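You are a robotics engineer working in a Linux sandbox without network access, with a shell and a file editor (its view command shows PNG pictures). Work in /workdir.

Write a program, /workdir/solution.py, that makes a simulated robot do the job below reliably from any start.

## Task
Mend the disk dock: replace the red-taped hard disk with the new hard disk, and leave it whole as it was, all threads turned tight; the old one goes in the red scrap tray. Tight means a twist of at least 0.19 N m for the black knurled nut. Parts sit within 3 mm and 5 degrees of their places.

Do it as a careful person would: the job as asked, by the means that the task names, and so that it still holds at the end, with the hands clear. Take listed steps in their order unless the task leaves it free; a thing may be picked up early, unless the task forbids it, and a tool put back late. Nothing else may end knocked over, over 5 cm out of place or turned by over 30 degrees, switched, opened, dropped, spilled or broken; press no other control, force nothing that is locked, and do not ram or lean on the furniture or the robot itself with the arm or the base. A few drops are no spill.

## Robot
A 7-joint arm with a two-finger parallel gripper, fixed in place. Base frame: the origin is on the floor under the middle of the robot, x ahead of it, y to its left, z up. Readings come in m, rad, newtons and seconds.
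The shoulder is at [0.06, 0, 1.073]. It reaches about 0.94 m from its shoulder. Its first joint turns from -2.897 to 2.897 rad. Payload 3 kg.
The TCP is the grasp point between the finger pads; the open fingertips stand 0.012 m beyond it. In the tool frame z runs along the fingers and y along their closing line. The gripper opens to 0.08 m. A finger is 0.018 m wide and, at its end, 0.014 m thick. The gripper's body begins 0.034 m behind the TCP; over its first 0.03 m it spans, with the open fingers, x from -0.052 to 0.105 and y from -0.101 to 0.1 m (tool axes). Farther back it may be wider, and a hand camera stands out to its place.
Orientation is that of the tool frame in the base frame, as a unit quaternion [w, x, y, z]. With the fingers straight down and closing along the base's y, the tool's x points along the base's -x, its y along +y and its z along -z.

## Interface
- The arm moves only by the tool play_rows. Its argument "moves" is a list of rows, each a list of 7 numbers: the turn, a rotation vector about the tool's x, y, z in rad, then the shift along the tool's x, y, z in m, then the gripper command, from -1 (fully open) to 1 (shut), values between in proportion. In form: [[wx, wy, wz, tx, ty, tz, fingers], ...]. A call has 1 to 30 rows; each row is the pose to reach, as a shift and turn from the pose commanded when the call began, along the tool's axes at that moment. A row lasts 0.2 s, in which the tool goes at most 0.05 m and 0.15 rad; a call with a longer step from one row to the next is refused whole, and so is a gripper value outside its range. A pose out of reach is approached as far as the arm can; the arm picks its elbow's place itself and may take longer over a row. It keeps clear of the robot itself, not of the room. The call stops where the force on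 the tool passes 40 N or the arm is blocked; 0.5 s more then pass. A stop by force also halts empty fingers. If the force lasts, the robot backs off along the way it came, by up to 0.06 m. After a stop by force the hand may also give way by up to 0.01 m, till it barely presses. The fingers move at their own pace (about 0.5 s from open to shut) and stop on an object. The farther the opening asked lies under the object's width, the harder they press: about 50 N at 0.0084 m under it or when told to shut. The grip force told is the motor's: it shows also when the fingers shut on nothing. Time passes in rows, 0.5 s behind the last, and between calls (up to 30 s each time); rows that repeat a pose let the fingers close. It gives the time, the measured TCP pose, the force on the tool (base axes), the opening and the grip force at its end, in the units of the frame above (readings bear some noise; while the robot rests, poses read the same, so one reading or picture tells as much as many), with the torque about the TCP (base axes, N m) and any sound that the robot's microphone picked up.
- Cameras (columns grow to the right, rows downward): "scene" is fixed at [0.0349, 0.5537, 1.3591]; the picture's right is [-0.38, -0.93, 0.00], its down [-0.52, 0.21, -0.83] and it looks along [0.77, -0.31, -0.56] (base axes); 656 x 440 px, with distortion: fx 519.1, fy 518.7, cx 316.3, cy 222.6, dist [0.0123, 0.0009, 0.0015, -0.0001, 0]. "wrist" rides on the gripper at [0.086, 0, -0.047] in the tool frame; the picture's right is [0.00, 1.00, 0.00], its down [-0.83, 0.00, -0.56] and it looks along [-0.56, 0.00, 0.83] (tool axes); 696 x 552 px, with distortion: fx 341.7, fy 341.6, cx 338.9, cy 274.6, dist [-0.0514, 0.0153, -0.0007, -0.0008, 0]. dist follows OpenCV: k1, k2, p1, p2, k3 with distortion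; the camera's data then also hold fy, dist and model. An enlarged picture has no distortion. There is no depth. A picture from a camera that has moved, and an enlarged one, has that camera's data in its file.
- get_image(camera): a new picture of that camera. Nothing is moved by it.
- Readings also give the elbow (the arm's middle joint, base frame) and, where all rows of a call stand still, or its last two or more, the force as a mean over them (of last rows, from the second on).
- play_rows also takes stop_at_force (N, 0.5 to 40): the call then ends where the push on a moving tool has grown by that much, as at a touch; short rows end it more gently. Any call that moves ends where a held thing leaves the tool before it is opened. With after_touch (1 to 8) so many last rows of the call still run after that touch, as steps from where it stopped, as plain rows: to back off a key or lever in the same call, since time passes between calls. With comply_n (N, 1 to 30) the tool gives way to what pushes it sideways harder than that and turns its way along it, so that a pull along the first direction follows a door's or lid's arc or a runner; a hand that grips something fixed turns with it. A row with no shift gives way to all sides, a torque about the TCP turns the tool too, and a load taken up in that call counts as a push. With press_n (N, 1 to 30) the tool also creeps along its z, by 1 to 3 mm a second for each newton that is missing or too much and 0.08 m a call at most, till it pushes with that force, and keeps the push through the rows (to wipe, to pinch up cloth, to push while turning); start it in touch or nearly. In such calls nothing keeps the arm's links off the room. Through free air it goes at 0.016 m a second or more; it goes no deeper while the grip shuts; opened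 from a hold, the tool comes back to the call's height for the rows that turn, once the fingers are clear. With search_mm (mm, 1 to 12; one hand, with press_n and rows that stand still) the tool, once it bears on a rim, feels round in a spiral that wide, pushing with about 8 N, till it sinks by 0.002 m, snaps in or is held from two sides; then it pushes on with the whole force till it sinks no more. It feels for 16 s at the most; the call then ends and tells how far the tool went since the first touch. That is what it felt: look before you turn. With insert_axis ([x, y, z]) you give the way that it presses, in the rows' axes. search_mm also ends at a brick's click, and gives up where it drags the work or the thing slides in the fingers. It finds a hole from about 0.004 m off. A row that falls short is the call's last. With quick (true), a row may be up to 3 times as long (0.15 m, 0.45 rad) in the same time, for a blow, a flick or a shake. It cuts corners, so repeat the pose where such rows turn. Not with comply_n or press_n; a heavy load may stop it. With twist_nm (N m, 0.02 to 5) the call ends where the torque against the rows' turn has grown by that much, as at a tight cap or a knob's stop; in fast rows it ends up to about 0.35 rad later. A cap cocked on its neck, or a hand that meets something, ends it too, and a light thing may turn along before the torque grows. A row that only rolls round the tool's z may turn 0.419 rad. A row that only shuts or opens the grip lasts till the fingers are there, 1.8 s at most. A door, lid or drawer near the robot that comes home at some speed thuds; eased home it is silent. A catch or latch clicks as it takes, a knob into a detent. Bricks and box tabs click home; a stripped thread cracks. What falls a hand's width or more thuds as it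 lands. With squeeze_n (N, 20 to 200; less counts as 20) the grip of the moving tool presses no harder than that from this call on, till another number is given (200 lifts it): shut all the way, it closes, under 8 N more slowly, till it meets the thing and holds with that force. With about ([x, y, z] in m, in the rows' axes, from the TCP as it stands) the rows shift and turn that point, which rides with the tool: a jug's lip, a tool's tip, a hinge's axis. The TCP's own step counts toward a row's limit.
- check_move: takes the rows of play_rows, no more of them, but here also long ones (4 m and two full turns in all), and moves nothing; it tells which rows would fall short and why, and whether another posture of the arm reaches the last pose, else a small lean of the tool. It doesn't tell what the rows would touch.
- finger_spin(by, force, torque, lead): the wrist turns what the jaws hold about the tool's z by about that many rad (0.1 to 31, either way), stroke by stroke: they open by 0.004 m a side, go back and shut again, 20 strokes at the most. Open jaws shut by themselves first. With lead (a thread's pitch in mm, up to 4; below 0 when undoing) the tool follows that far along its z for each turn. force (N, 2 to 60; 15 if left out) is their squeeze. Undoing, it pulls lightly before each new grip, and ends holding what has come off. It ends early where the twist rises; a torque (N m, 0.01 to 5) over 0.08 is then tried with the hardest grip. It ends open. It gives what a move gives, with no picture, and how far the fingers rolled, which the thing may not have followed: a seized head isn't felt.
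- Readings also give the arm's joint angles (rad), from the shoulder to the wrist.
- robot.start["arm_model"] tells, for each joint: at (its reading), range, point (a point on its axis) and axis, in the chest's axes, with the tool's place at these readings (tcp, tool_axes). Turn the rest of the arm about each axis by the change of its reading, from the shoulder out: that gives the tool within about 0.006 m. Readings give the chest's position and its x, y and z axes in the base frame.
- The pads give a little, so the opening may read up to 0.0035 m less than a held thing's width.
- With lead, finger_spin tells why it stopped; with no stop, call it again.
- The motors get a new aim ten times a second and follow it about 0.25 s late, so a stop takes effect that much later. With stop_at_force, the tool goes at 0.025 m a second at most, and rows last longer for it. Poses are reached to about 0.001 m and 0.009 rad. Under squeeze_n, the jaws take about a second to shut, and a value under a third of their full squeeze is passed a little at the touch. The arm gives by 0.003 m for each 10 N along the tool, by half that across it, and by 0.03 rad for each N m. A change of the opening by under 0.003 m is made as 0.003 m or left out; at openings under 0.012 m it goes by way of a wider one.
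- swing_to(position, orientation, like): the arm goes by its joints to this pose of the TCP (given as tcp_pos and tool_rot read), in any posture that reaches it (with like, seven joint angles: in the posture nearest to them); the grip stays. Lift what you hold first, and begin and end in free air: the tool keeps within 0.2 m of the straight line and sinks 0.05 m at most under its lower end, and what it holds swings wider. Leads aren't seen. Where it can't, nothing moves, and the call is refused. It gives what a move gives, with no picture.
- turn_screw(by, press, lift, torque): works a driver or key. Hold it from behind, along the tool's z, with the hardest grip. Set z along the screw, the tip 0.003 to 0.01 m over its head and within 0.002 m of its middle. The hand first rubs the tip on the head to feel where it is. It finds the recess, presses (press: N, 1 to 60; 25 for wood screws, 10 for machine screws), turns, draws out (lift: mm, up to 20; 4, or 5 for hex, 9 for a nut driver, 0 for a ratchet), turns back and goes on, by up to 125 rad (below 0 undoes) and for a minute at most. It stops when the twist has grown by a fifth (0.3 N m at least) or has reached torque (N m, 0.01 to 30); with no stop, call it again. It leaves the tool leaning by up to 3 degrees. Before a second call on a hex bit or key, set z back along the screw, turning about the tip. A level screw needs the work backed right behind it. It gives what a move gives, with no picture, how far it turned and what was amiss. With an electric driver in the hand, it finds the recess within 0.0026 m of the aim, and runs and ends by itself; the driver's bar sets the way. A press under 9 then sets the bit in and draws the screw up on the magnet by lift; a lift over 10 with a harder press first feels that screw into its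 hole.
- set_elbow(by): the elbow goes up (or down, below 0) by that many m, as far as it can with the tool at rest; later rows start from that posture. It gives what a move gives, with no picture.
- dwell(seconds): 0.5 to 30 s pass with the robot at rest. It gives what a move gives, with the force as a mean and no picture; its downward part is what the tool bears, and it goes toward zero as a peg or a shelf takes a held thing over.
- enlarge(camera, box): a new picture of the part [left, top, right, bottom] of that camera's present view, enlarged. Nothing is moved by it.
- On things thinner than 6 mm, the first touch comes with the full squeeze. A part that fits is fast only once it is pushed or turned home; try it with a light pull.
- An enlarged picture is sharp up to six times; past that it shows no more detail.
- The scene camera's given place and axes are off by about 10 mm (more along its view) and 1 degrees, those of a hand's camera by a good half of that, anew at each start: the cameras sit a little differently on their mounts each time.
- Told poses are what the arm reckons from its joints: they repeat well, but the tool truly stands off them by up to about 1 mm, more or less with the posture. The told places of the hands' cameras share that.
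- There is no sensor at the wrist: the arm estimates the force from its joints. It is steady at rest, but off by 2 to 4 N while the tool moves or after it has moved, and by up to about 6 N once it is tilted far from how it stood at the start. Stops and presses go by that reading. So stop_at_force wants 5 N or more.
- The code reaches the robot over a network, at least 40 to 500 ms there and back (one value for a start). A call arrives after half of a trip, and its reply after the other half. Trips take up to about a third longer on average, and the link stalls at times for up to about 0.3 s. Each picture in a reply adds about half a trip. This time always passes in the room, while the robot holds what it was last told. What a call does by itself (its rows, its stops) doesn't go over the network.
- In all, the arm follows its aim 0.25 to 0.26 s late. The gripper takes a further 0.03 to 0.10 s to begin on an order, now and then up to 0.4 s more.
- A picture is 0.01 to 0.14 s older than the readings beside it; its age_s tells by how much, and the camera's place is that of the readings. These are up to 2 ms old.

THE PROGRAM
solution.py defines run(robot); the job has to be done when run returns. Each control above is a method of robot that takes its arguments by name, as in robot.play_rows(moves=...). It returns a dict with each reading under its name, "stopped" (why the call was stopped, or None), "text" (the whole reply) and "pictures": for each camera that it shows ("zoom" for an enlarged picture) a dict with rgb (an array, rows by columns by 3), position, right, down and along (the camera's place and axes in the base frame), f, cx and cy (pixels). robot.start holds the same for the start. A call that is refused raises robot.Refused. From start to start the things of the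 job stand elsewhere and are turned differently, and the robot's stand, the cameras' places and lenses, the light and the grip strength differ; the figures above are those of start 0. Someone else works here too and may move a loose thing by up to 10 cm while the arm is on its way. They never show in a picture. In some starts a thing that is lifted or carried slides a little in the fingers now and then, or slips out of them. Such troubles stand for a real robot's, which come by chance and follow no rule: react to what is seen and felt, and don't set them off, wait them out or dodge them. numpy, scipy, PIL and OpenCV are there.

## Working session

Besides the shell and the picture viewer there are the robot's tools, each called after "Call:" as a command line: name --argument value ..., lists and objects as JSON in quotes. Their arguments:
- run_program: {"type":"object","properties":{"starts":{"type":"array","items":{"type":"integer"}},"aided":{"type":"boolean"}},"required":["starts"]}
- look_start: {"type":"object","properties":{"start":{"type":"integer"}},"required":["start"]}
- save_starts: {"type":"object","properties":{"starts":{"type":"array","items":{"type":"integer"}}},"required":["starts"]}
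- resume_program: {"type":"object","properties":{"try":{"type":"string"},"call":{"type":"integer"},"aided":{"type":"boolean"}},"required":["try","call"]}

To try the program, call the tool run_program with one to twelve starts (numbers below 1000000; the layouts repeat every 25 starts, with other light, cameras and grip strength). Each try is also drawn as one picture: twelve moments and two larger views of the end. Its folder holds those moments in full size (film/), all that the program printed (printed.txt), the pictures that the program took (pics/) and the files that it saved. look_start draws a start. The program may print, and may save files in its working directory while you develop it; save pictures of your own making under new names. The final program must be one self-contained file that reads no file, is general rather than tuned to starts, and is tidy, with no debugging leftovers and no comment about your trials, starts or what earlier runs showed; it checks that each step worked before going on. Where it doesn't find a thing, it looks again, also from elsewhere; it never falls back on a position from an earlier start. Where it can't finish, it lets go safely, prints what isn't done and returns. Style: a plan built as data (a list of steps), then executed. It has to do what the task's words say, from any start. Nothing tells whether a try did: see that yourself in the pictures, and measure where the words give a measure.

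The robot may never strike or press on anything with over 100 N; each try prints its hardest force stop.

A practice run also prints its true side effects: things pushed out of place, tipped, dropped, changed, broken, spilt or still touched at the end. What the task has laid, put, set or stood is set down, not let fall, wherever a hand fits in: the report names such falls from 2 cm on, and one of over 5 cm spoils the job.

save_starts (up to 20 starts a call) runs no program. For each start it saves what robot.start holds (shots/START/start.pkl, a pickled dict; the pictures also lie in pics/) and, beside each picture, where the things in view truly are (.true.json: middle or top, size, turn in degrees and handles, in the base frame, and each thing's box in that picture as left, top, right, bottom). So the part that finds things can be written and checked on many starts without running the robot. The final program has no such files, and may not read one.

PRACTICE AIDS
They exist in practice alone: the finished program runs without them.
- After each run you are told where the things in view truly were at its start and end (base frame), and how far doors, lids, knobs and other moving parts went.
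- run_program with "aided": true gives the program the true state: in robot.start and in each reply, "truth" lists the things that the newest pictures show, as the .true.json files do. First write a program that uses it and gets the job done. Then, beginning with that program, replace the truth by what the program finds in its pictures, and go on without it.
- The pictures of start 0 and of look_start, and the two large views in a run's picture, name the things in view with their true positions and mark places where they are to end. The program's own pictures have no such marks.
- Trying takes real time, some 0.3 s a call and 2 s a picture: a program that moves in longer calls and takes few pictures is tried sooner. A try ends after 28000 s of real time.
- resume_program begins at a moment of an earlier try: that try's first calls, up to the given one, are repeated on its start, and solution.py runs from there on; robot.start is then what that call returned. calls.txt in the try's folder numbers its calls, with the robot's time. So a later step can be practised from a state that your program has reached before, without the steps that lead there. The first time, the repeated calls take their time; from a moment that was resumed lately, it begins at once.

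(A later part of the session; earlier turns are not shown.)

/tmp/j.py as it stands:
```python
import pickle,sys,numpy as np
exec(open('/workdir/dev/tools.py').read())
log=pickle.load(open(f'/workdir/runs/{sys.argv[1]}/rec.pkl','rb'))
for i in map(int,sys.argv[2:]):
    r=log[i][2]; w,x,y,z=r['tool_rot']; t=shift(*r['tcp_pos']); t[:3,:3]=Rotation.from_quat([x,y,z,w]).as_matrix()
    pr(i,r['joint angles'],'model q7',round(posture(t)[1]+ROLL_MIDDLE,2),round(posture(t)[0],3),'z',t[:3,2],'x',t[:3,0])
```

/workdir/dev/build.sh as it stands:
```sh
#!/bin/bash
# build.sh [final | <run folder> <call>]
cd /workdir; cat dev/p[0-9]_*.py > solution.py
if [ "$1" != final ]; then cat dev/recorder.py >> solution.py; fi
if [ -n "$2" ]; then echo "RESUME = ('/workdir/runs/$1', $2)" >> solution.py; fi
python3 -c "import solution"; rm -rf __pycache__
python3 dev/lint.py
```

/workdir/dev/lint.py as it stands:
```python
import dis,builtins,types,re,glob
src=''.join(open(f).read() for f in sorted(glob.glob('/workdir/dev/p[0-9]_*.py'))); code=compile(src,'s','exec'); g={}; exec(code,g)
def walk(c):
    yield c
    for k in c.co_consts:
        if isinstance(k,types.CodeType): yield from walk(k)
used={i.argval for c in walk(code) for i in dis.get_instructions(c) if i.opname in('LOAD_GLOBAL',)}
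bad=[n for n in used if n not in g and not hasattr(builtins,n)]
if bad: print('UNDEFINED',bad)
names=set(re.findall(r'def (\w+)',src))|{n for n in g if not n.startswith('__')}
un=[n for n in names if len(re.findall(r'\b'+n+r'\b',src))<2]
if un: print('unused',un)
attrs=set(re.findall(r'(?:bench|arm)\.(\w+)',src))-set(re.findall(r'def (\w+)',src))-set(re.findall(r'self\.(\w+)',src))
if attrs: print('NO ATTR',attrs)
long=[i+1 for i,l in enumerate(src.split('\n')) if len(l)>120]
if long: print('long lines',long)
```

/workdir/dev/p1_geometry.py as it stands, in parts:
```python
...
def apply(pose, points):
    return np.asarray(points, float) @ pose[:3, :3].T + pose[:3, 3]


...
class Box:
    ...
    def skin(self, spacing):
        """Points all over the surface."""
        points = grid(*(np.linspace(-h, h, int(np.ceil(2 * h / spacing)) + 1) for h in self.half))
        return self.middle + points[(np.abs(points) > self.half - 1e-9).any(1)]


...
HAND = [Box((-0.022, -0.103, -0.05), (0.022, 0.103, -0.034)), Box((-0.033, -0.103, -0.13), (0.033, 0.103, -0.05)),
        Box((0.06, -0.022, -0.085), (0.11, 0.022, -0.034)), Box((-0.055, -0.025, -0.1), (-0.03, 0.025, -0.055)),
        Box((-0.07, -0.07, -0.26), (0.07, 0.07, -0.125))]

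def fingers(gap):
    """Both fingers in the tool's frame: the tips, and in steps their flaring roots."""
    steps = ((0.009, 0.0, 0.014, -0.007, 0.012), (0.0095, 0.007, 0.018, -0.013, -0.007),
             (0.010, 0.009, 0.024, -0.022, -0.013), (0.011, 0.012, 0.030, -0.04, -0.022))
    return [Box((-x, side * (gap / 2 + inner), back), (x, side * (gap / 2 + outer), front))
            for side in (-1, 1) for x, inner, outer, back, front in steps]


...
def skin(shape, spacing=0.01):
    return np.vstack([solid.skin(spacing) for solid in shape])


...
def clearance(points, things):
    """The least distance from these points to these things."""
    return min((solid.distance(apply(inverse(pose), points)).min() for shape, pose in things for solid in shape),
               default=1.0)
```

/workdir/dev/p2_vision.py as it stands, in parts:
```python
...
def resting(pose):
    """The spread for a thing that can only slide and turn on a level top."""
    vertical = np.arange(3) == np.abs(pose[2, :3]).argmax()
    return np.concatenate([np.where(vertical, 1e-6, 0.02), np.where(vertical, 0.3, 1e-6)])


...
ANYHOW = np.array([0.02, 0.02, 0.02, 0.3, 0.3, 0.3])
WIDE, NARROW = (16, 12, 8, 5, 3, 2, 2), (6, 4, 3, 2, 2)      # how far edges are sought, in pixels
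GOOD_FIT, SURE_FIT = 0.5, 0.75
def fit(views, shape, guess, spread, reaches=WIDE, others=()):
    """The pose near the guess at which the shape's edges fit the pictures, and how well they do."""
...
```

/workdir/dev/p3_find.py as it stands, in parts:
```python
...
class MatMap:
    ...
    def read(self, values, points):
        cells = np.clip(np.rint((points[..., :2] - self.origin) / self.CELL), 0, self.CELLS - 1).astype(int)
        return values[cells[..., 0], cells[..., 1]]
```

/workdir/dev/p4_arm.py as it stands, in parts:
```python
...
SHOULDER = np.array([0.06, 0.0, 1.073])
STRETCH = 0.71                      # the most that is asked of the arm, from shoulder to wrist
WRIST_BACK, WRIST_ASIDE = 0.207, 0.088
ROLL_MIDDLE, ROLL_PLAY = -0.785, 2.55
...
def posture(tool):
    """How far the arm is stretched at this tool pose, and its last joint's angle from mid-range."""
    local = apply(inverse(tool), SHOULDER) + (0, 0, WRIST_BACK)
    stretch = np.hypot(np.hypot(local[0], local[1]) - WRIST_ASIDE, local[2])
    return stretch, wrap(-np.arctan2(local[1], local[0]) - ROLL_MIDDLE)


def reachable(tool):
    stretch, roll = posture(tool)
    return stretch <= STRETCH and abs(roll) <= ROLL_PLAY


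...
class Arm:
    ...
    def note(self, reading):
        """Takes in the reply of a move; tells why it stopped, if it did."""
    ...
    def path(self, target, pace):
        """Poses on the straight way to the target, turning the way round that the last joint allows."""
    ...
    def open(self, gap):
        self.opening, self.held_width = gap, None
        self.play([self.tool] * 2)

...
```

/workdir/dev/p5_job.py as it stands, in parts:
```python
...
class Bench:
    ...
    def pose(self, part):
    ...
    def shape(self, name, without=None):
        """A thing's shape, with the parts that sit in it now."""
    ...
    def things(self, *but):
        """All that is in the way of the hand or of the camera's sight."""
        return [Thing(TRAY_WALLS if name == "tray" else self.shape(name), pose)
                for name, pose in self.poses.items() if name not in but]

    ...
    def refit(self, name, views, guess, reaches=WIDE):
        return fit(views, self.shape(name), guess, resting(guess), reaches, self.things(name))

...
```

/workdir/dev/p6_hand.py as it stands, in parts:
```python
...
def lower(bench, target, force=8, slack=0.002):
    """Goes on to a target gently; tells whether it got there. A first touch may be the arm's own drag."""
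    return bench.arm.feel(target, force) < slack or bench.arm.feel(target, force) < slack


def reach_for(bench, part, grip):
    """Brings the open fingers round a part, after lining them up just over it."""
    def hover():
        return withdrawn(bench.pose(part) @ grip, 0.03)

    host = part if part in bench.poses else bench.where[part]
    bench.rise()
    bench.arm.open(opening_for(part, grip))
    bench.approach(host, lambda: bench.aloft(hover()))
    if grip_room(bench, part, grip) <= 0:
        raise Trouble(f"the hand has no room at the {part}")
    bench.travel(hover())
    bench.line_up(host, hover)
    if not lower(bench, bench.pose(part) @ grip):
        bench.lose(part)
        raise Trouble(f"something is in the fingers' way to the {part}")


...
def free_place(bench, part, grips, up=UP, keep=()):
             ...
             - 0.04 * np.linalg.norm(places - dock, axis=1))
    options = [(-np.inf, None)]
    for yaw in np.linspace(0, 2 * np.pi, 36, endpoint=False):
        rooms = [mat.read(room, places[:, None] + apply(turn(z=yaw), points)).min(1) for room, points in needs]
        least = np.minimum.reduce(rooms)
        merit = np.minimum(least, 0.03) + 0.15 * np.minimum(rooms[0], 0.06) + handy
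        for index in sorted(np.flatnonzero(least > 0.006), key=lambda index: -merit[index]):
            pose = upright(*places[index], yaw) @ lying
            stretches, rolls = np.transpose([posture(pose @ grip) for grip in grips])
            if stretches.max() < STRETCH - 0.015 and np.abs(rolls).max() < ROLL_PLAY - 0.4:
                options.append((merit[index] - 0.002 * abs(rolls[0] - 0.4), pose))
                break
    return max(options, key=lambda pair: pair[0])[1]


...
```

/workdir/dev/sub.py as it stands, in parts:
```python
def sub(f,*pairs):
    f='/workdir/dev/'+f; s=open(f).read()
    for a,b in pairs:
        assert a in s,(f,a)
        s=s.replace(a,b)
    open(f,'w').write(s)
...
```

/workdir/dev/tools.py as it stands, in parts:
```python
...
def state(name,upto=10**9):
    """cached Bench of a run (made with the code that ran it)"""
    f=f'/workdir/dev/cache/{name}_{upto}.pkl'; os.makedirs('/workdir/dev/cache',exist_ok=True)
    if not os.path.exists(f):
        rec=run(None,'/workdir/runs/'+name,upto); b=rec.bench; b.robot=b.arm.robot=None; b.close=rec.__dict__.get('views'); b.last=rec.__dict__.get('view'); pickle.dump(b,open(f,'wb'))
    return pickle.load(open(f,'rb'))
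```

View /workdir/dev/m.jpg

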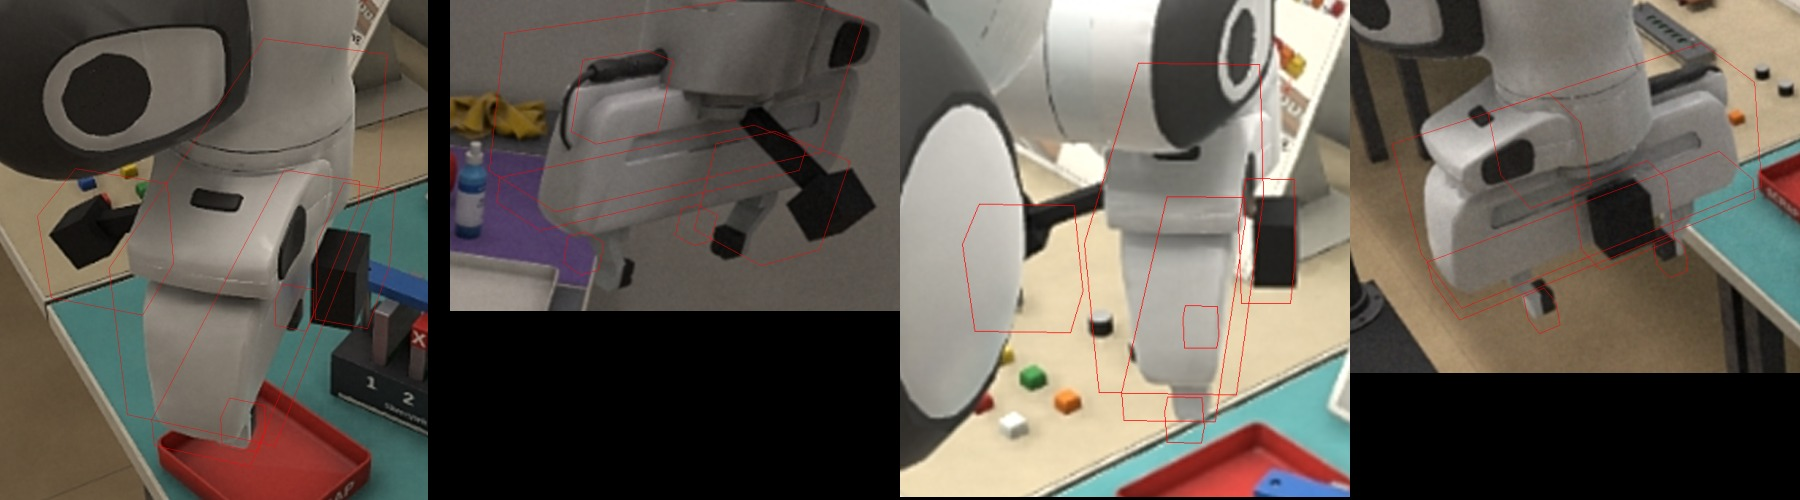

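```bash
cd /workdir
cat > /tmp/c.py <<'E'
exec(open('/workdir/dev/tools.py').read())
for name,c,k in (('024_start15',109,111),('024_start16',100,99)):
    b=state(name,c); r=pickle.load(open(f'/workdir/runs/{name}/rec.pkl','rb'))[k][2]; pr(r['stopped']); b.arm.note(r); t=b.arm.tool
    for i,s in enumerate(HAND+fingers(0.04)[:4]):
        p=apply(t,s.skin(0.003)); pr(i,round(p[:,2].min()-b.level,4),{n:round(float(clearance(p,[th])),4) for n,th in zip(b.poses,b.things())})
E
python3 /tmp/c.py; grep -E 'TRUE (red scrap|black kn)' runs/024_start15/log.txt | tail -5; dev/lf 024_start16 88 102 120
```

```text
stopped in row 6: the force on the tool changed by as much as was asked; the commanded pose now lies on the row's line, as far along as the tool got
0 0.0387 {'dock': 0.0501, 'tray': 0.009, 'holder': 0.3309, 'nut': 0.0347}
1 0.0448 {'dock': 0.058, 'tray': 0.015, 'holder': 0.3354, 'nut': 0.0507}
2 0.0883 {'dock': 0.1209, 'tray': 0.0875, 'holder': 0.4047, 'nut': 0.0646}
3 0.0357 {'dock': 0.1438, 'tray': 0.0057, 'holder': 0.4188, 'nut': 0.0632}
4 0.0824 {'dock': 0.1129, 'tray': 0.0526, 'holder': 0.3916, 'nut': 0.1257}
5 0.0101 {'dock': 0.1099, 'tray': 0.0258, 'holder': 0.3882, 'nut': 0.008}
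6 0.0249 {'dock': 0.1076, 'tray': 0.0203, 'holder': 0.3877, 'nut': 0.0209}
7 0.0294 {'dock': 0.1024, 'tray': 0.0139, 'holder': 0.3831, 'nut': 0.0263}
8 0.036 {'dock': 0.0979, 'tray': 0.0103, 'holder': 0.3793, 'nut': 0.0348}
None
0 0.0407 {'dock': 0.0481, 'tray': 0.273, 'holder': -0.0075}
1 0.0513 {'dock': 0.0494, 'tray': 0.2717, 'holder': -0.0074}
2 0.0072 {'dock': 0.125, 'tray': 0.3548, 'holder': 0.0513}
3 0.0804 {'dock': 0.0461, 'tray': 0.2657, 'holder': 0.032}
4 0.1064 {'dock': 0.0688, 'tray': 0.2941, 'holder': 0.0412}
5 0.0035 {'dock': 0.0427, 'tray': 0.2885, 'holder': 0.0115}
6 0.0209 {'dock': 0.0492, 'tray': 0.2972, 'holder': 0.0143}
7 0.0262 {'dock': 0.0511, 'tray': 0.2996, 'holder': 0.0086}
8 0.0341 {'dock': 0.0536, 'tray': 0.3032, 'holder': 0.0057}
      TRUE black knurled nut [0.262, 0.671, 0.887] -176.0 1
      TRUE black knurled nut [0.355, 0.632, 0.752] -84.0 90
      TRUE black knurled nut [0.353, 0.636, 0.917] -55.0 88
      TRUE black knurled nut [0.013, 0.591, 0.782] -147.0 88
      TRUE black knurled nut [0.013, 0.591, 0.752] -149.0 90
88 p2} [0.5009, 0.2048, 0.7856] F [1.0, 1.2, 0.0] g 0.04 q7 -0.953   
   spot nut True [0.9] [0.5001 0.2065 0.7474] y36.1 t180.0
90 p3} [0.5012, 0.2053, 0.7869] F [1.8, 1.0, -1.5] g 0.04 q7 -0.894   
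   spot nut True [0.87] [0.5002 0.2061 0.7474] y49.0 t180.0
92 p4} [0.5008, 0.205, 0.7852] F [1.4, 0.9, -0.4] g 0.04 q7 -1.011   
   spot nut True [0.8] [0.4999 0.2064 0.7474] y58.4 t180.0
94 p3} [0.5004, 0.2051, 0.7862] F [2.9, 2.4, 0.0] g 0.04 q7 -1.108   
   spot nut True [0.91] [0.4993 0.2066 0.7474] y51.9 t180.0
96 p3} [0.5, 0.2053, 0.7865] F [1.3, 1.7, 0.3] g 0.04 q7 -1.031   
   spot nut True [0.91] [0.5003 0.2067 0.7474] y71.6 t180.0
98 p5} [0.5004, 0.2061, 0.7863] F [1.2, 0.3, 1.4] g 0.04 q7 -1.237   
99 p7, sf: 8} [0.5007, 0.2052, 0.7563] F [0.4, -0.7, 1.2] g 0.04 q7 -1.257   
100 p3, squeeze_n: 200} [0.5007, 0.2052, 0.7563] F [1.0, -0.2, 0.6] g 0.0233 q7 -1.257   
101 p7, sf: 15} [0.4999, 0.2055, 0.7861] F [1.8, 1.3, 1.0] g 0.0233 q7 -1.23   
   INJECTED DROP nut
102 p5} [0.5002, 0.2056, 0.887] F [1.7, 1.9, 1.3] g 0.0 q7 -1.269   
## Trying to unscrew the nut and set it aside: it slipped out of the fingers.
```

```bash
cd /workdir; cat > /tmp/e.py <<'E'
import sys; sys.path.insert(0,'/workdir/dev')
from sub import *
sub('p1_geometry.py',('Box((-0.055, -0.025, -0.1), (-0.03, 0.025, -0.055))','Box((-0.055, -0.035, -0.1), (-0.03, 0.035, -0.048))'),('(0.07, 0.07, -0.125)','(0.07, 0.07, -0.105)'))
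sub('p4_arm.py',('''STRETCH = 0.71                      # the most that is asked of the arm, from shoulder to wrist''','''FOLD, STRETCH = 0.33, 0.71          # the least and the most that is asked of the arm, from shoulder to wrist'''),
('return stretch <= STRETCH and','return FOLD <= stretch <= STRETCH and'))
sub('p5_job.py',('''        return fit(views, self.shape(name), guess, resting(guess), reaches, self.things(name))''','''        spread = np.minimum(resting(guess), ROUND if name == "nut" else ANYHOW)
        return fit(views, self.shape(name), guess, spread, reaches, self.things(name))'''))
sub('p2_vision.py',('''WIDE, NARROW =''','''ROUND = np.array([0.02, 0.02, 0.02, 0.3, 0.3, 1e-6])
WIDE, NARROW ='''))
sub('p6_hand.py',('''    if not lower(bench, bench.pose(part) @ grip):''','''    if not lower(bench, bench.pose(part) @ grip, slack=0.005 if host == part else 0.002):'''),
('''            stretches, rolls = np.transpose([posture(pose @ grip) for grip in grips])
            if stretches.max() < STRETCH - 0.015 and np.abs(rolls).max() < ROLL_PLAY - 0.4:
                options.append((merit[index] - 0.002 * abs(rolls[0] - 0.4), pose))
''','''            postures = [posture(pose @ grip) for grip in grips]
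            if all(FOLD + 0.015 < out < STRETCH - 0.015 and abs(roll) < ROLL_PLAY - 0.4 for out, roll in postures):
                options.append((merit[index] - 0.002 * abs(postures[0][1] - 0.4), pose))
'''))
E
python3 /tmp/e.py; dev/build.sh; python3 /tmp/j.py 022_start1 108 109 110 112 114 116 118 2>&1 | cut -c1-150;python3 /tmp/j.py 022_start18 107 109 112 2>&1| cut -c1-150; dev/lf 022_start24 100 122 | head -30
```

```text
108 [0.984, 0.117, 0.663, 2.323, -0.585, 0.244, -1.574] model q7 -2.01 0.425 z [ 0.0342  0.4956 -0.8679] x [0.8229 0.4789 0.3059]
109 [1.21, 0.255, 0.386, 2.115, -2.108, 0.131, -1.054] model q7 -2.84 0.408 z [ 0.039   0.7494 -0.6609] x [0.0382 0.6598 0.7504]
110 [1.15, 0.499, 0.494, 2.086, -2.48, 0.339, -0.761] model q7 -2.75 0.427 z [ 0.0393  0.7545 -0.6552] x [0.0349 0.6542 0.7555]
112 [1.136, 0.644, 0.515, 2.053, -2.62, 0.414, -0.707] model q7 -2.76 0.446 z [ 0.0134  0.7512 -0.6599] x [0.0125 0.6598 0.7513]
114 [1.121, 0.714, 0.524, 2.108, -2.717, 0.527, -0.648] model q7 -2.66 0.445 z [ 0.0188  0.7529 -0.6579] x [0.0039 0.6579 0.7531]
116 [1.075, 0.307, 0.559, 2.211, -2.463, 0.248, -0.752] model q7 -2.85 0.378 z [ 0.0176  0.7521 -0.6589] x [0.0045 0.6589 0.7522]
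118 [1.025, 0.866, 0.492, 0.892, -0.529, 1.335, -2.189] model q7 -2.37 0.702 z [ 0.1695  0.0946 -0.981 ] x [0.871  0.4514 0.194 ]
107 [0.885, 0.482, 0.513, 1.815, -1.178, 0.576, -1.197] model q7 -1.92 0.541 z [ 0.442   0.441  -0.7811] x [0.8311 0.1263 0.5416]
109 [1.072, 0.73, 0.37, 1.714, -1.77, 0.597, -1.141] model q7 -2.14 0.551 z [ 0.5323  0.5341 -0.6568] x [0.4605 0.4684 0.754 ]
112 [1.117, 0.904, 0.347, 1.676, -1.974, 0.653, -0.92] model q7 -1.95 0.561 z [ 0.5356  0.5298 -0.6576] x [0.4662 0.4638 0.7534]
100 p3} [0.1838, 0.672, 0.9167] F [0.2, 0.8, -0.5] g 0.0181 q7 -1.707   
101 p2} [0.1837, 0.672, 0.9165] F [0.2, 0.7, -0.4] g 0.0799 q7 -1.707   
102 p7} [0.2876, 0.7225, 1.0637] F [-0.1, 0.3, 0.5] g 0.0799 q7 -2.056   
      TRUE red-taped hard disk [0.185, 0.672, 0.805] 18.0 0
104 p16} [0.3164, 0.5715, 1.0633] F [0.7, 1.1, 0.1] g 0.0799 q7 -0.572   
106 p13} [0.0612, 0.6533, 1.0639] F [0.3, -0.4, 1.5] g 0.0799 q7 1.061   
   spot nut True [0.93] [0.3230 0.5795 0.7484] y-98.5 t0.0
   spot bar True [0.98] [-0.0082 0.5795 0.7454] y-0.2 t0.0
108 p6} [0.1491, 0.6568, 0.9402] F [0.1, 0.8, 1.1] g 0.0799 q7 1.22   
110 p13} [0.1986, 0.6368, 0.94] F [0.5, 0.1, 0.7] g 0.0799 q7 -0.353   
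112 p13} [0.218, 0.6872, 0.9396] F [0.3, 0.5, 1.8] g 0.0799 q7 -1.869   
   FOUND old disk astray [0.7, 0.7, 0.84] [0.1858 0.6722 0.8053] y18.2 t0.0 [0. 0. 1.]
114 p2} [0.218, 0.6872, 0.9397] F [0.2, 0.6, 1.5] g 0.0799 q7 -1.869   
115 p3} [0.184, 0.6719, 0.9165] F [-0.5, 1.1, 0.2] g 0.0799 q7 -1.674   
   spot old disk True [0.94] [0.1861 0.6720 0.8053] y18.2 t0.0
117 p3} [0.185, 0.6718, 0.8778] F [0.4, -0.3, 0.8] g 0.0799 q7 -1.658   
   spot old disk True [0.72, 0.68] [0.1858 0.6723 0.8053] y19.5 t0.0
119 p2} [0.1852, 0.6718, 0.8782] F [0.4, 1.1, 0.6] g 0.0799 q7 -1.677   
   spot old disk True [0.8] [0.1860 0.6721 0.8053] y17.3 t0.0
121 p2} [0.1839, 0.6714, 0.8778] F [0.8, -1.0, 0.9] g 0.0799 q7 -1.642   
   spot old disk True [0.76] [0.1857 0.6722 0.8053] y19.4 t0.0
```

```bash
cd /workdir && cat dev/build.sh && wc -l dev/p*.py && cat dev/p7_steps.py
```

```text
#!/bin/bash
# build.sh [final | <run folder> <call>]
cd /workdir; cat dev/p[0-9]_*.py > solution.py
if [ "$1" != final ]; then cat dev/recorder.py >> solution.py; fi
if [ -n "$2" ]; then echo "RESUME = ('/workdir/runs/$1', $2)" >> solution.py; fi
python3 -c "import solution"; rm -rf __pycache__
python3 dev/lint.py
  272 dev/p1_geometry.py
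  223 dev/p2_vision.py
  179 dev/p3_find.py
  185 dev/p4_arm.py
  306 dev/p5_job.py
  252 dev/p6_hand.py
  361 dev/p7_steps.py
 1778 total
# ---------------------------------------------------------------------------------------------
# The steps
# ---------------------------------------------------------------------------------------------

# roll from mid-range, lean, distance, and how far aside the camera stands
CALIBRATION_VIEWS = ((0.8, 0.0, 0.24, 0.08), (0.8, 0.3, 0.2, 0.0), (0.8, 0.0, 0.24, -0.08), (2.1, 0.0, 0.2, 0.0),
                     (0.8, -0.3, 0.2, 0.0), (-0.6, 0.0, 0.2, 0.0), (-1.8, 0.0, 0.2, 0.0))
THREAD_PITCH_MM = 1.0
SNUG_NM, TIGHT_NM = 0.12, (0.23, 0.29)


def dock_in(bench, view):
    """The dock's pose as one view has it while the camera is not yet calibrated, or None."""
    pose, quality = best_fit([view], WHOLE_DOCK, bench.guesses("dock", view)[:3], NEARLY_LEVEL)
    if quality >= SURE_FIT:
        bench.level = pose[2, 3]
    return pose if quality >= GOOD_FIT else None


def find_dock(bench):
    pictures = bench.robot.start["pictures"]
    hints = [guess[:3, 3] for camera in ("scene", "wrist")
             for guess in bench.guesses("dock", View(pictures[camera]))[:1]]
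    ahead = bearing(bench.arm.tool[:3, 3])
    sweep = [apply(turn(z=ahead + aside), (0.72, 0, 0)) for aside in (0, 0.6, 1.2, 0.3, -0.6, -1.2)]
    for point in hints + sweep:
        lookout = bench.lookout(point, distance=0.45)
        if not bench.arm.swing(lookout) and bench.arm.round_mast():
            bench.arm.swing(lookout)
        pose = dock_in(bench, bench.look_from(lookout))
        if pose is not None:
            return pose
    raise Trouble("the dock is not to be seen")


def survey_dock(bench):
    """Finds the dock, calibrates the camera on it, and reads the taped disk's slot and the way the disks face."""
    dock = find_dock(bench)
    middle = apply(dock, (0, 0, 0.1))
    views, poses = [], []
    for roll, lean, distance, aside in CALIBRATION_VIEWS:
        view = bench.look_at(middle, bearing(middle) + np.pi - ROLL_MIDDLE - roll, distance, lean, aside)
        pose = dock_in(bench, view)
        if pose is not None:
            views.append(view)
            poses.append(facing_like(pose, dock))
    if len(views) < len(CALIBRATION_VIEWS) - 1:
        raise Trouble("the dock cannot be measured")
    mount, dock, _ = fit_mount(views, WHOLE_DOCK, poses)
    checks = [fit([view], WHOLE_DOCK, dock, resting(dock), NARROW) for view in views]
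    if any(quality < GOOD_FIT or apart(pose, dock)[0] > 0.0015 for pose, quality in checks):
        raise Trouble("the views of the dock disagree")
    bench.arm.mount, bench.level = mount, dock[2, 3]
    for quarter in (-np.pi / 2, np.pi / 2):
        if not lettered_side(views, dock) and reachable(drawn_in(pointing_down(middle, yaw_of(dock) + quarter))):
            views.append(bench.look_at(apply(dock, (0, 0, 0.05)), yaw_of(dock) + quarter, 0.25, 0.3))
    side = lettered_side(views, dock)
    dock = dock if side < 0 else dock @ turn(z=np.pi)
    taped = taped_slots(views, dock)
    if side == 0 or len(taped) != 1:
        raise Trouble("the disks in the dock cannot be told apart")
    bench.poses["dock"], bench.slot = dock, taped[0]


def stud_grip(bench):
    """The grip on the nut in its place from which the camera looks at the dock's near side."""
    grips = [turn(z=yaw) @ NUT_GRIP for yaw in (-np.pi / 2, np.pi / 2)]
    return min(grips, key=lambda grip: abs(posture(bench.seat("nut") @ grip)[1] + ROLL_MIDDLE))


def fetch_nut(bench):
    """Gets the nut into the hand: unscrews it if it is on its stud, and else picks it up."""
    if bench.where["nut"] != "dock":
        fetch(bench, "nut", lambda: best_grip(bench, "nut", NUT_GRIPS))
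        return
    arm, grip = bench.arm, stud_grip(bench)
    reach_for(bench, "nut", grip)
    bench.line_up("dock", lambda: bench.seat("nut") @ grip)
    bench.nut_tight = False
    if not any("come off" in arm.note(bench.robot.finger_spin(by=-31, lead=-THREAD_PITCH_MM, force=25, torque=1.0))
               for _ in range(4)):
        bench.lose("nut")
        raise Trouble("the nut does not come off")
    hold(bench, "nut", arm.tool @ shift(z=0.001) @ inverse(NUT_GRIP))


def lies_ready(bench, part, grips):
    """Whether a part lies on the mat, right way up, where the hand can take it again."""
    on_mat = part in bench.poses and bench.pose(part)[2, 3] < bench.level + PARTS[part][0].half[2] + 0.002
    return on_mat and best_grip(bench, part, grips) is not None


def nut_is_aside(bench):
    return lies_ready(bench, "nut", NUT_GRIPS) and free_place(bench, "bar", BAR_GRIPS[:1]) is not None


def bar_is_aside(bench):
    return lies_ready(bench, "bar", BAR_GRIPS)


def remove_nut(bench):
    fetch_nut(bench)
    for_bar = free_place(bench, "bar", BAR_GRIPS[:1])
    kept_free = [] if for_bar is None else [Thing(BAR, for_bar), Thing(fingers(0.07)[::4], for_bar @ BAR_GRIPS[0])]
    set_down(bench, (free_place(bench, "nut", [NUT_GRIP], keep=keep) for keep in (kept_free, [])))


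def remove_bar(bench):
    fetch(bench, "bar", lambda: best_grip(bench, "bar", BAR_GRIPS))
    lift(bench, 0.026, 12)
    put_aside(bench)


def laying_arc(bench, yaw, lean):
    """Tool poses that stand the held disk's far end in the tray and lay it down, turning between the pads."""
    length = bench.in_hand[2, 3] + DISK_HALF[2]
    frame = bench.poses["tray"] @ turn(z=yaw) @ shift(0.047 + 0.004 * abs(np.sin(yaw)), 0, TRAY_FLOOR)
    slopes = np.linspace(np.pi / 2 - lean, 0.19, 12)
    return [frame @ pointing_down(apply(turn(y=slope), (-length, 0, DISK_HALF[0])), 0, -lean) for slope in slopes]


def laying_way(bench):
    """The direction over the tray and the lean with which the hand has most room to lay the disk down."""
    points, merits = hand_skin(FULLY_OPEN), {}
    for quarter, askew, lean in grid(range(4), (0, -0.2, 0.2), (0.85, 0.7, 0.55, 0.4)):
        arc = laying_arc(bench, quarter * np.pi / 2 + askew, lean)
        poses = [raised(arc[0], 0.1), raised(arc[0], 0.05), arc[0], arc[6], arc[-1], backed_off(arc[-1])]
        if (quarter % 2 or not askew) and all(reachable(pose) for pose in poses):
            room = bench.room(np.vstack([apply(pose, points) for pose in poses]), "tray")
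            if room > 0.005:
                merits[quarter * np.pi / 2 + askew, lean] = (min(room, 0.02) + 0.02 * lean + 0.004 * (quarter % 2)
                                                             - 0.02 * abs(askew) - 0.001 * abs(posture(arc[0])[1]))
    if not merits:
        raise Trouble("the hand has no room at the scrap tray")
    return max(merits, key=merits.get)


def backed_off(tool):
    return raised(tool @ shift(z=-0.015), 0.02)


def lay_in_tray(bench):
    """Lays the disk, which hangs in the fingers by its edges, flat in the tray."""
    tray = bench.poses["tray"][:3, 3]
    if not bench.spot("tray", [bench.look_at(tray, bearing(tray) + np.pi, 0.33, aside=0.14)]):
        bench.search("tray")
    way = laying_way(bench)
    bench.approach("tray", lambda: raised(laying_arc(bench, *way)[0], 0.06))
    arc = laying_arc(bench, *way)
    if not lower(bench, raised(arc[0], 0.004), 8, 0.008):
        raise Trouble("something is in the way over the scrap tray")
    bench.arm.play(arc, squeeze_n=20, stop_at_force=20)
    flat = bench.poses["tray"] @ upright(0, 0, TRAY_FLOOR + DISK_HALF[0], way[0]) @ turn(y=np.pi / 2)
    let_go(bench, flat)
    bench.arm.move(backed_off(bench.arm.tool))


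def set_in_tray(bench):
    """Sets the disk into the tray the way up that it is held."""
    grip = inverse(bench.in_hand)
    up = way_up("old disk", grip)[0]
    hand = apply(grip, hand_skin(opening_for("old disk", grip)))
    places = [bench.poses["tray"] @ upright(0, 0, TRAY_FLOOR + np.abs(up) @ DISK_HALF, yaw) @ aligning(up, UP)
              for yaw in np.arange(4) * np.pi / 2]
    rooms = [bench.room(apply(place, hand) + (0, 0, 0.002)) if reachable(place @ grip) else 0 for place in places]
    set_down(bench, [places[np.argmax(rooms)] if max(rooms) > 0 else None], TRAY_FLOOR)


def scrap_old_disk(bench):
    grip = best_grip(bench, "old disk", EDGE_GRIPS)
    if grip is None:
        take_anyhow(bench, "old disk")
        set_in_tray(bench)
    else:
        take(bench, "old disk", grip)
        lift(bench, 0.05, 35)
        lay_in_tray(bench)


def lies_in_tray(bench):
    """Whether the old disk was last seen lying within the scrap tray's walls."""
    corners = apply(inverse(bench.poses["tray"]) @ bench.pose("old disk"), DISK[0].corners)
    return "old disk" in bench.poses and np.all(np.abs(corners) < (*TRAY[0].half[:2], 0.08))


def face_grip(bench):
    """The most upright grip on the new disk's faces that suits both its present place and the dock, or None."""
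    dock = Thing(bench.shape("dock", without="new disk"), bench.poses["dock"])
    for grip in FACE_GRIPS:
        here, there = bench.pose("new disk") @ grip, bench.seat("new disk") @ grip
        if (all(reachable(pose) and posture(pose)[0] < STRETCH - 0.002 for pose in (here, there, raised(there, 0.11)))
                and clearance(apply(there, hand_skin(0.02, 0.004)), [dock]) > 0.001
                and clearance(apply(here, skin(HAND)), bench.things()) > 0.002
                and grip_room(bench, "new disk", grip) > 0.001):
            return grip
    return None


def survey_holder(bench):
    """Looks at both faces of the new disk, to learn which has the green board."""
    for _ in range(3):
        middle = apply(bench.poses["holder"], (0, 0, 0.05))
        near_end = min((yaw_of(bench.poses["holder"]) + quarter for quarter in (-np.pi / 2, np.pi / 2)),
                       key=lambda heading: np.cos(heading - bearing(middle)))
        views = [bench.look_at(middle, near_end + swing, 0.22, 0.2) for swing in (0.7, -0.7)]
        pose, quality = bench.refit("holder", views, bench.poses["holder"])
        things = bench.things("holder") + [Thing(FULL_HOLDER, pose)]
        likeness = [disk_likeness(views, raised(pose @ flip, HOLDER_SEAT), things) for flip in FLIPS[:2]]
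        if quality >= GOOD_FIT and np.ptp(likeness) > 0.15:
            bench.poses["holder"] = pose @ FLIPS[np.argmax(likeness)]
            return
        bench.search("holder")
    raise Trouble("the new disk's sides cannot be told apart")


def mate(bench, gap, tip, depth):
    """Lines the held part up, by gap over its seat, and lowers it till it is less than depth over it."""
    part = bench.held

    def over_seat(height):
        return raised(bench.seat(part), height) @ inverse(bench.in_hand)

    bench.approach("dock", lambda: bench.aloft(over_seat(gap)) @ shift(y=0.05 if part == "bar" else 0))
    for _ in range(4):
        bench.travel(over_seat(gap))
        bench.line_up("dock", lambda: over_seat(gap), apply(bench.in_hand, (0, 0, -tip)))
        if lower(bench, over_seat(0), 10, depth):
            return
    raise Trouble(f"the {part} does not go into its place")


def fit_new_disk(bench):
    arm = bench.arm
    if bench.where["new disk"] == "holder":
        survey_holder(bench)
    fetch(bench, "new disk", lambda: face_grip(bench))
    bench.disk_home = False
    lift(bench, 0.045, 35)
    arm.sounds = ""
    mate(bench, 0.046, DISK_HALF[2], 0.005)
    for force in (20, 30, 36):
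        if "snap" not in arm.sounds:
            arm.feel(raised(arm.tool, -0.02), force, 0.002)
    bench.disk_home = "snap" in arm.sounds
    let_go(bench, widen=0.005)


def refit_bar(bench):
    fitting = [grip for grip in BAR_GRIPS if reachable(bench.seat("bar") @ grip)]

    def choose_grip():
        grip = best_grip(bench, "bar", fitting)
        return best_grip(bench, "bar", BAR_GRIPS) if grip is None else grip

    fetch(bench, "bar", choose_grip)
    lift(bench, 0.026, 12)
    if not reachable(bench.seat("bar") @ inverse(bench.in_hand)):       # its two ends are alike
        bench.in_hand = bench.in_hand @ turn(z=np.pi)
    mate(bench, 0.025, BAR_HALF[2], 0.002)
    let_go(bench)


def refit_nut(bench):
    def over_stud(height):
        return raised(bench.seat("nut") @ stud_grip(bench), height + bench.in_hand[2, 3] - NUT_GRIP[2, 3])

    def spin(by, torque):
        return "twist" in arm.note(bench.robot.finger_spin(by=by, lead=THREAD_PITCH_MM, torque=torque))

    arm = bench.arm
    fetch_nut(bench)
    bench.approach("dock", lambda: bench.aloft(over_stud(0.02)))
    bench.travel(over_stud(0.012))
    bench.line_up("dock", lambda: over_stud(0.012))
    arm.feel(over_stud(0.0), 6, 0.001)
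    bench.held, bench.where["nut"], arm.held_width = None, "dock", None
    if not any(spin(25, SNUG_NM) for _ in range(4)):
        bench.lose("nut")
        raise Trouble("the nut does not run down its thread")
    bench.nut_tight = any([spin(1.5, torque) for torque in TIGHT_NM])
    arm.open(0.04)


def is_mended(bench):
    return lies_in_tray(bench) and all(bench.where[part] == "dock" for part in ("new disk", "bar", "nut"))


# ---------------------------------------------------------------------------------------------
# The plan, and how it is carried out
# ---------------------------------------------------------------------------------------------

Step = namedtuple("Step", "what action worked")

PLAN = [
    Step("find the dock and its red-taped disk", survey_dock, lambda bench: bench.mat is not None),
    Step("unscrew the nut and set it aside", remove_nut, nut_is_aside),
    Step("lift off the bar and set it aside", remove_bar, bar_is_aside),
    Step("lay the red-taped disk in the scrap tray", scrap_old_disk, lies_in_tray),
    Step("push the new disk home in the free slot", fit_new_disk,
         lambda bench: bench.disk_home and bench.is_seated("new disk")),
    Step("put the bar back on its pins", refit_bar, lambda bench: bench.is_seated("bar")),
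    Step("screw the nut on tight", refit_nut, lambda bench: bench.nut_tight and bench.is_seated("nut")),
    Step("take the hand away and look the work over", Bench.rise, is_mended),
]
ATTEMPTS = 5


def regroup(bench):
    """After a mishap: empties the hand, backs away and finds out where everything is."""
    arm = bench.arm
    if arm.has_lost_hold():
        bench.lose(bench.held)
    if bench.held:
        bench.survey()
        put_aside(bench)
    else:
        arm.open(min(arm.gap + 0.006, FULLY_OPEN))
    if "dock" in bench.poses:
        bench.survey()


def carry_out(bench, step):
    """Does a step and looks over the bench, again if need be; tells whether it has worked."""
    for attempt in range(ATTEMPTS):
        try:
            if attempt:
                regroup(bench)
                if step.worked(bench):
                    return True
            step.action(bench)
            bench.survey()
            if step.worked(bench):
                return True
            print(f"Trying to {step.what}: the check shows that it has not worked.")
        except (Trouble, bench.robot.Refused) as trouble:
            print(f"Trying to {step.what}: {trouble}.")
    return False


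def leave_safely(bench):
    """Sets down what the hand holds, on free mat or else right under it, and takes the hand away."""
    arm, troubles = bench.arm, (Trouble, bench.robot.Refused)
    with contextlib.suppress(*troubles):
        if bench.held and not arm.has_lost_hold():
            put_aside(bench)
    with contextlib.suppress(*troubles):
        if bench.held and not arm.has_lost_hold():
            arm.feel(raised(arm.tool, bench.level - arm.tool[2, 3]), 6)
    with contextlib.suppress(*troubles):
        arm.open(min(arm.gap + 0.006, FULLY_OPEN))
        bench.rise()


def run(robot):
    bench = Bench(robot)
    for index, step in enumerate(PLAN):
        if not carry_out(bench, step):
            leave_safely(bench)
            print("Not done: " + "; ".join(left.what for left in PLAN[index:]) + ".")
            return
    print("Done: the dock is mended and the old disk is in the scrap tray.")
```

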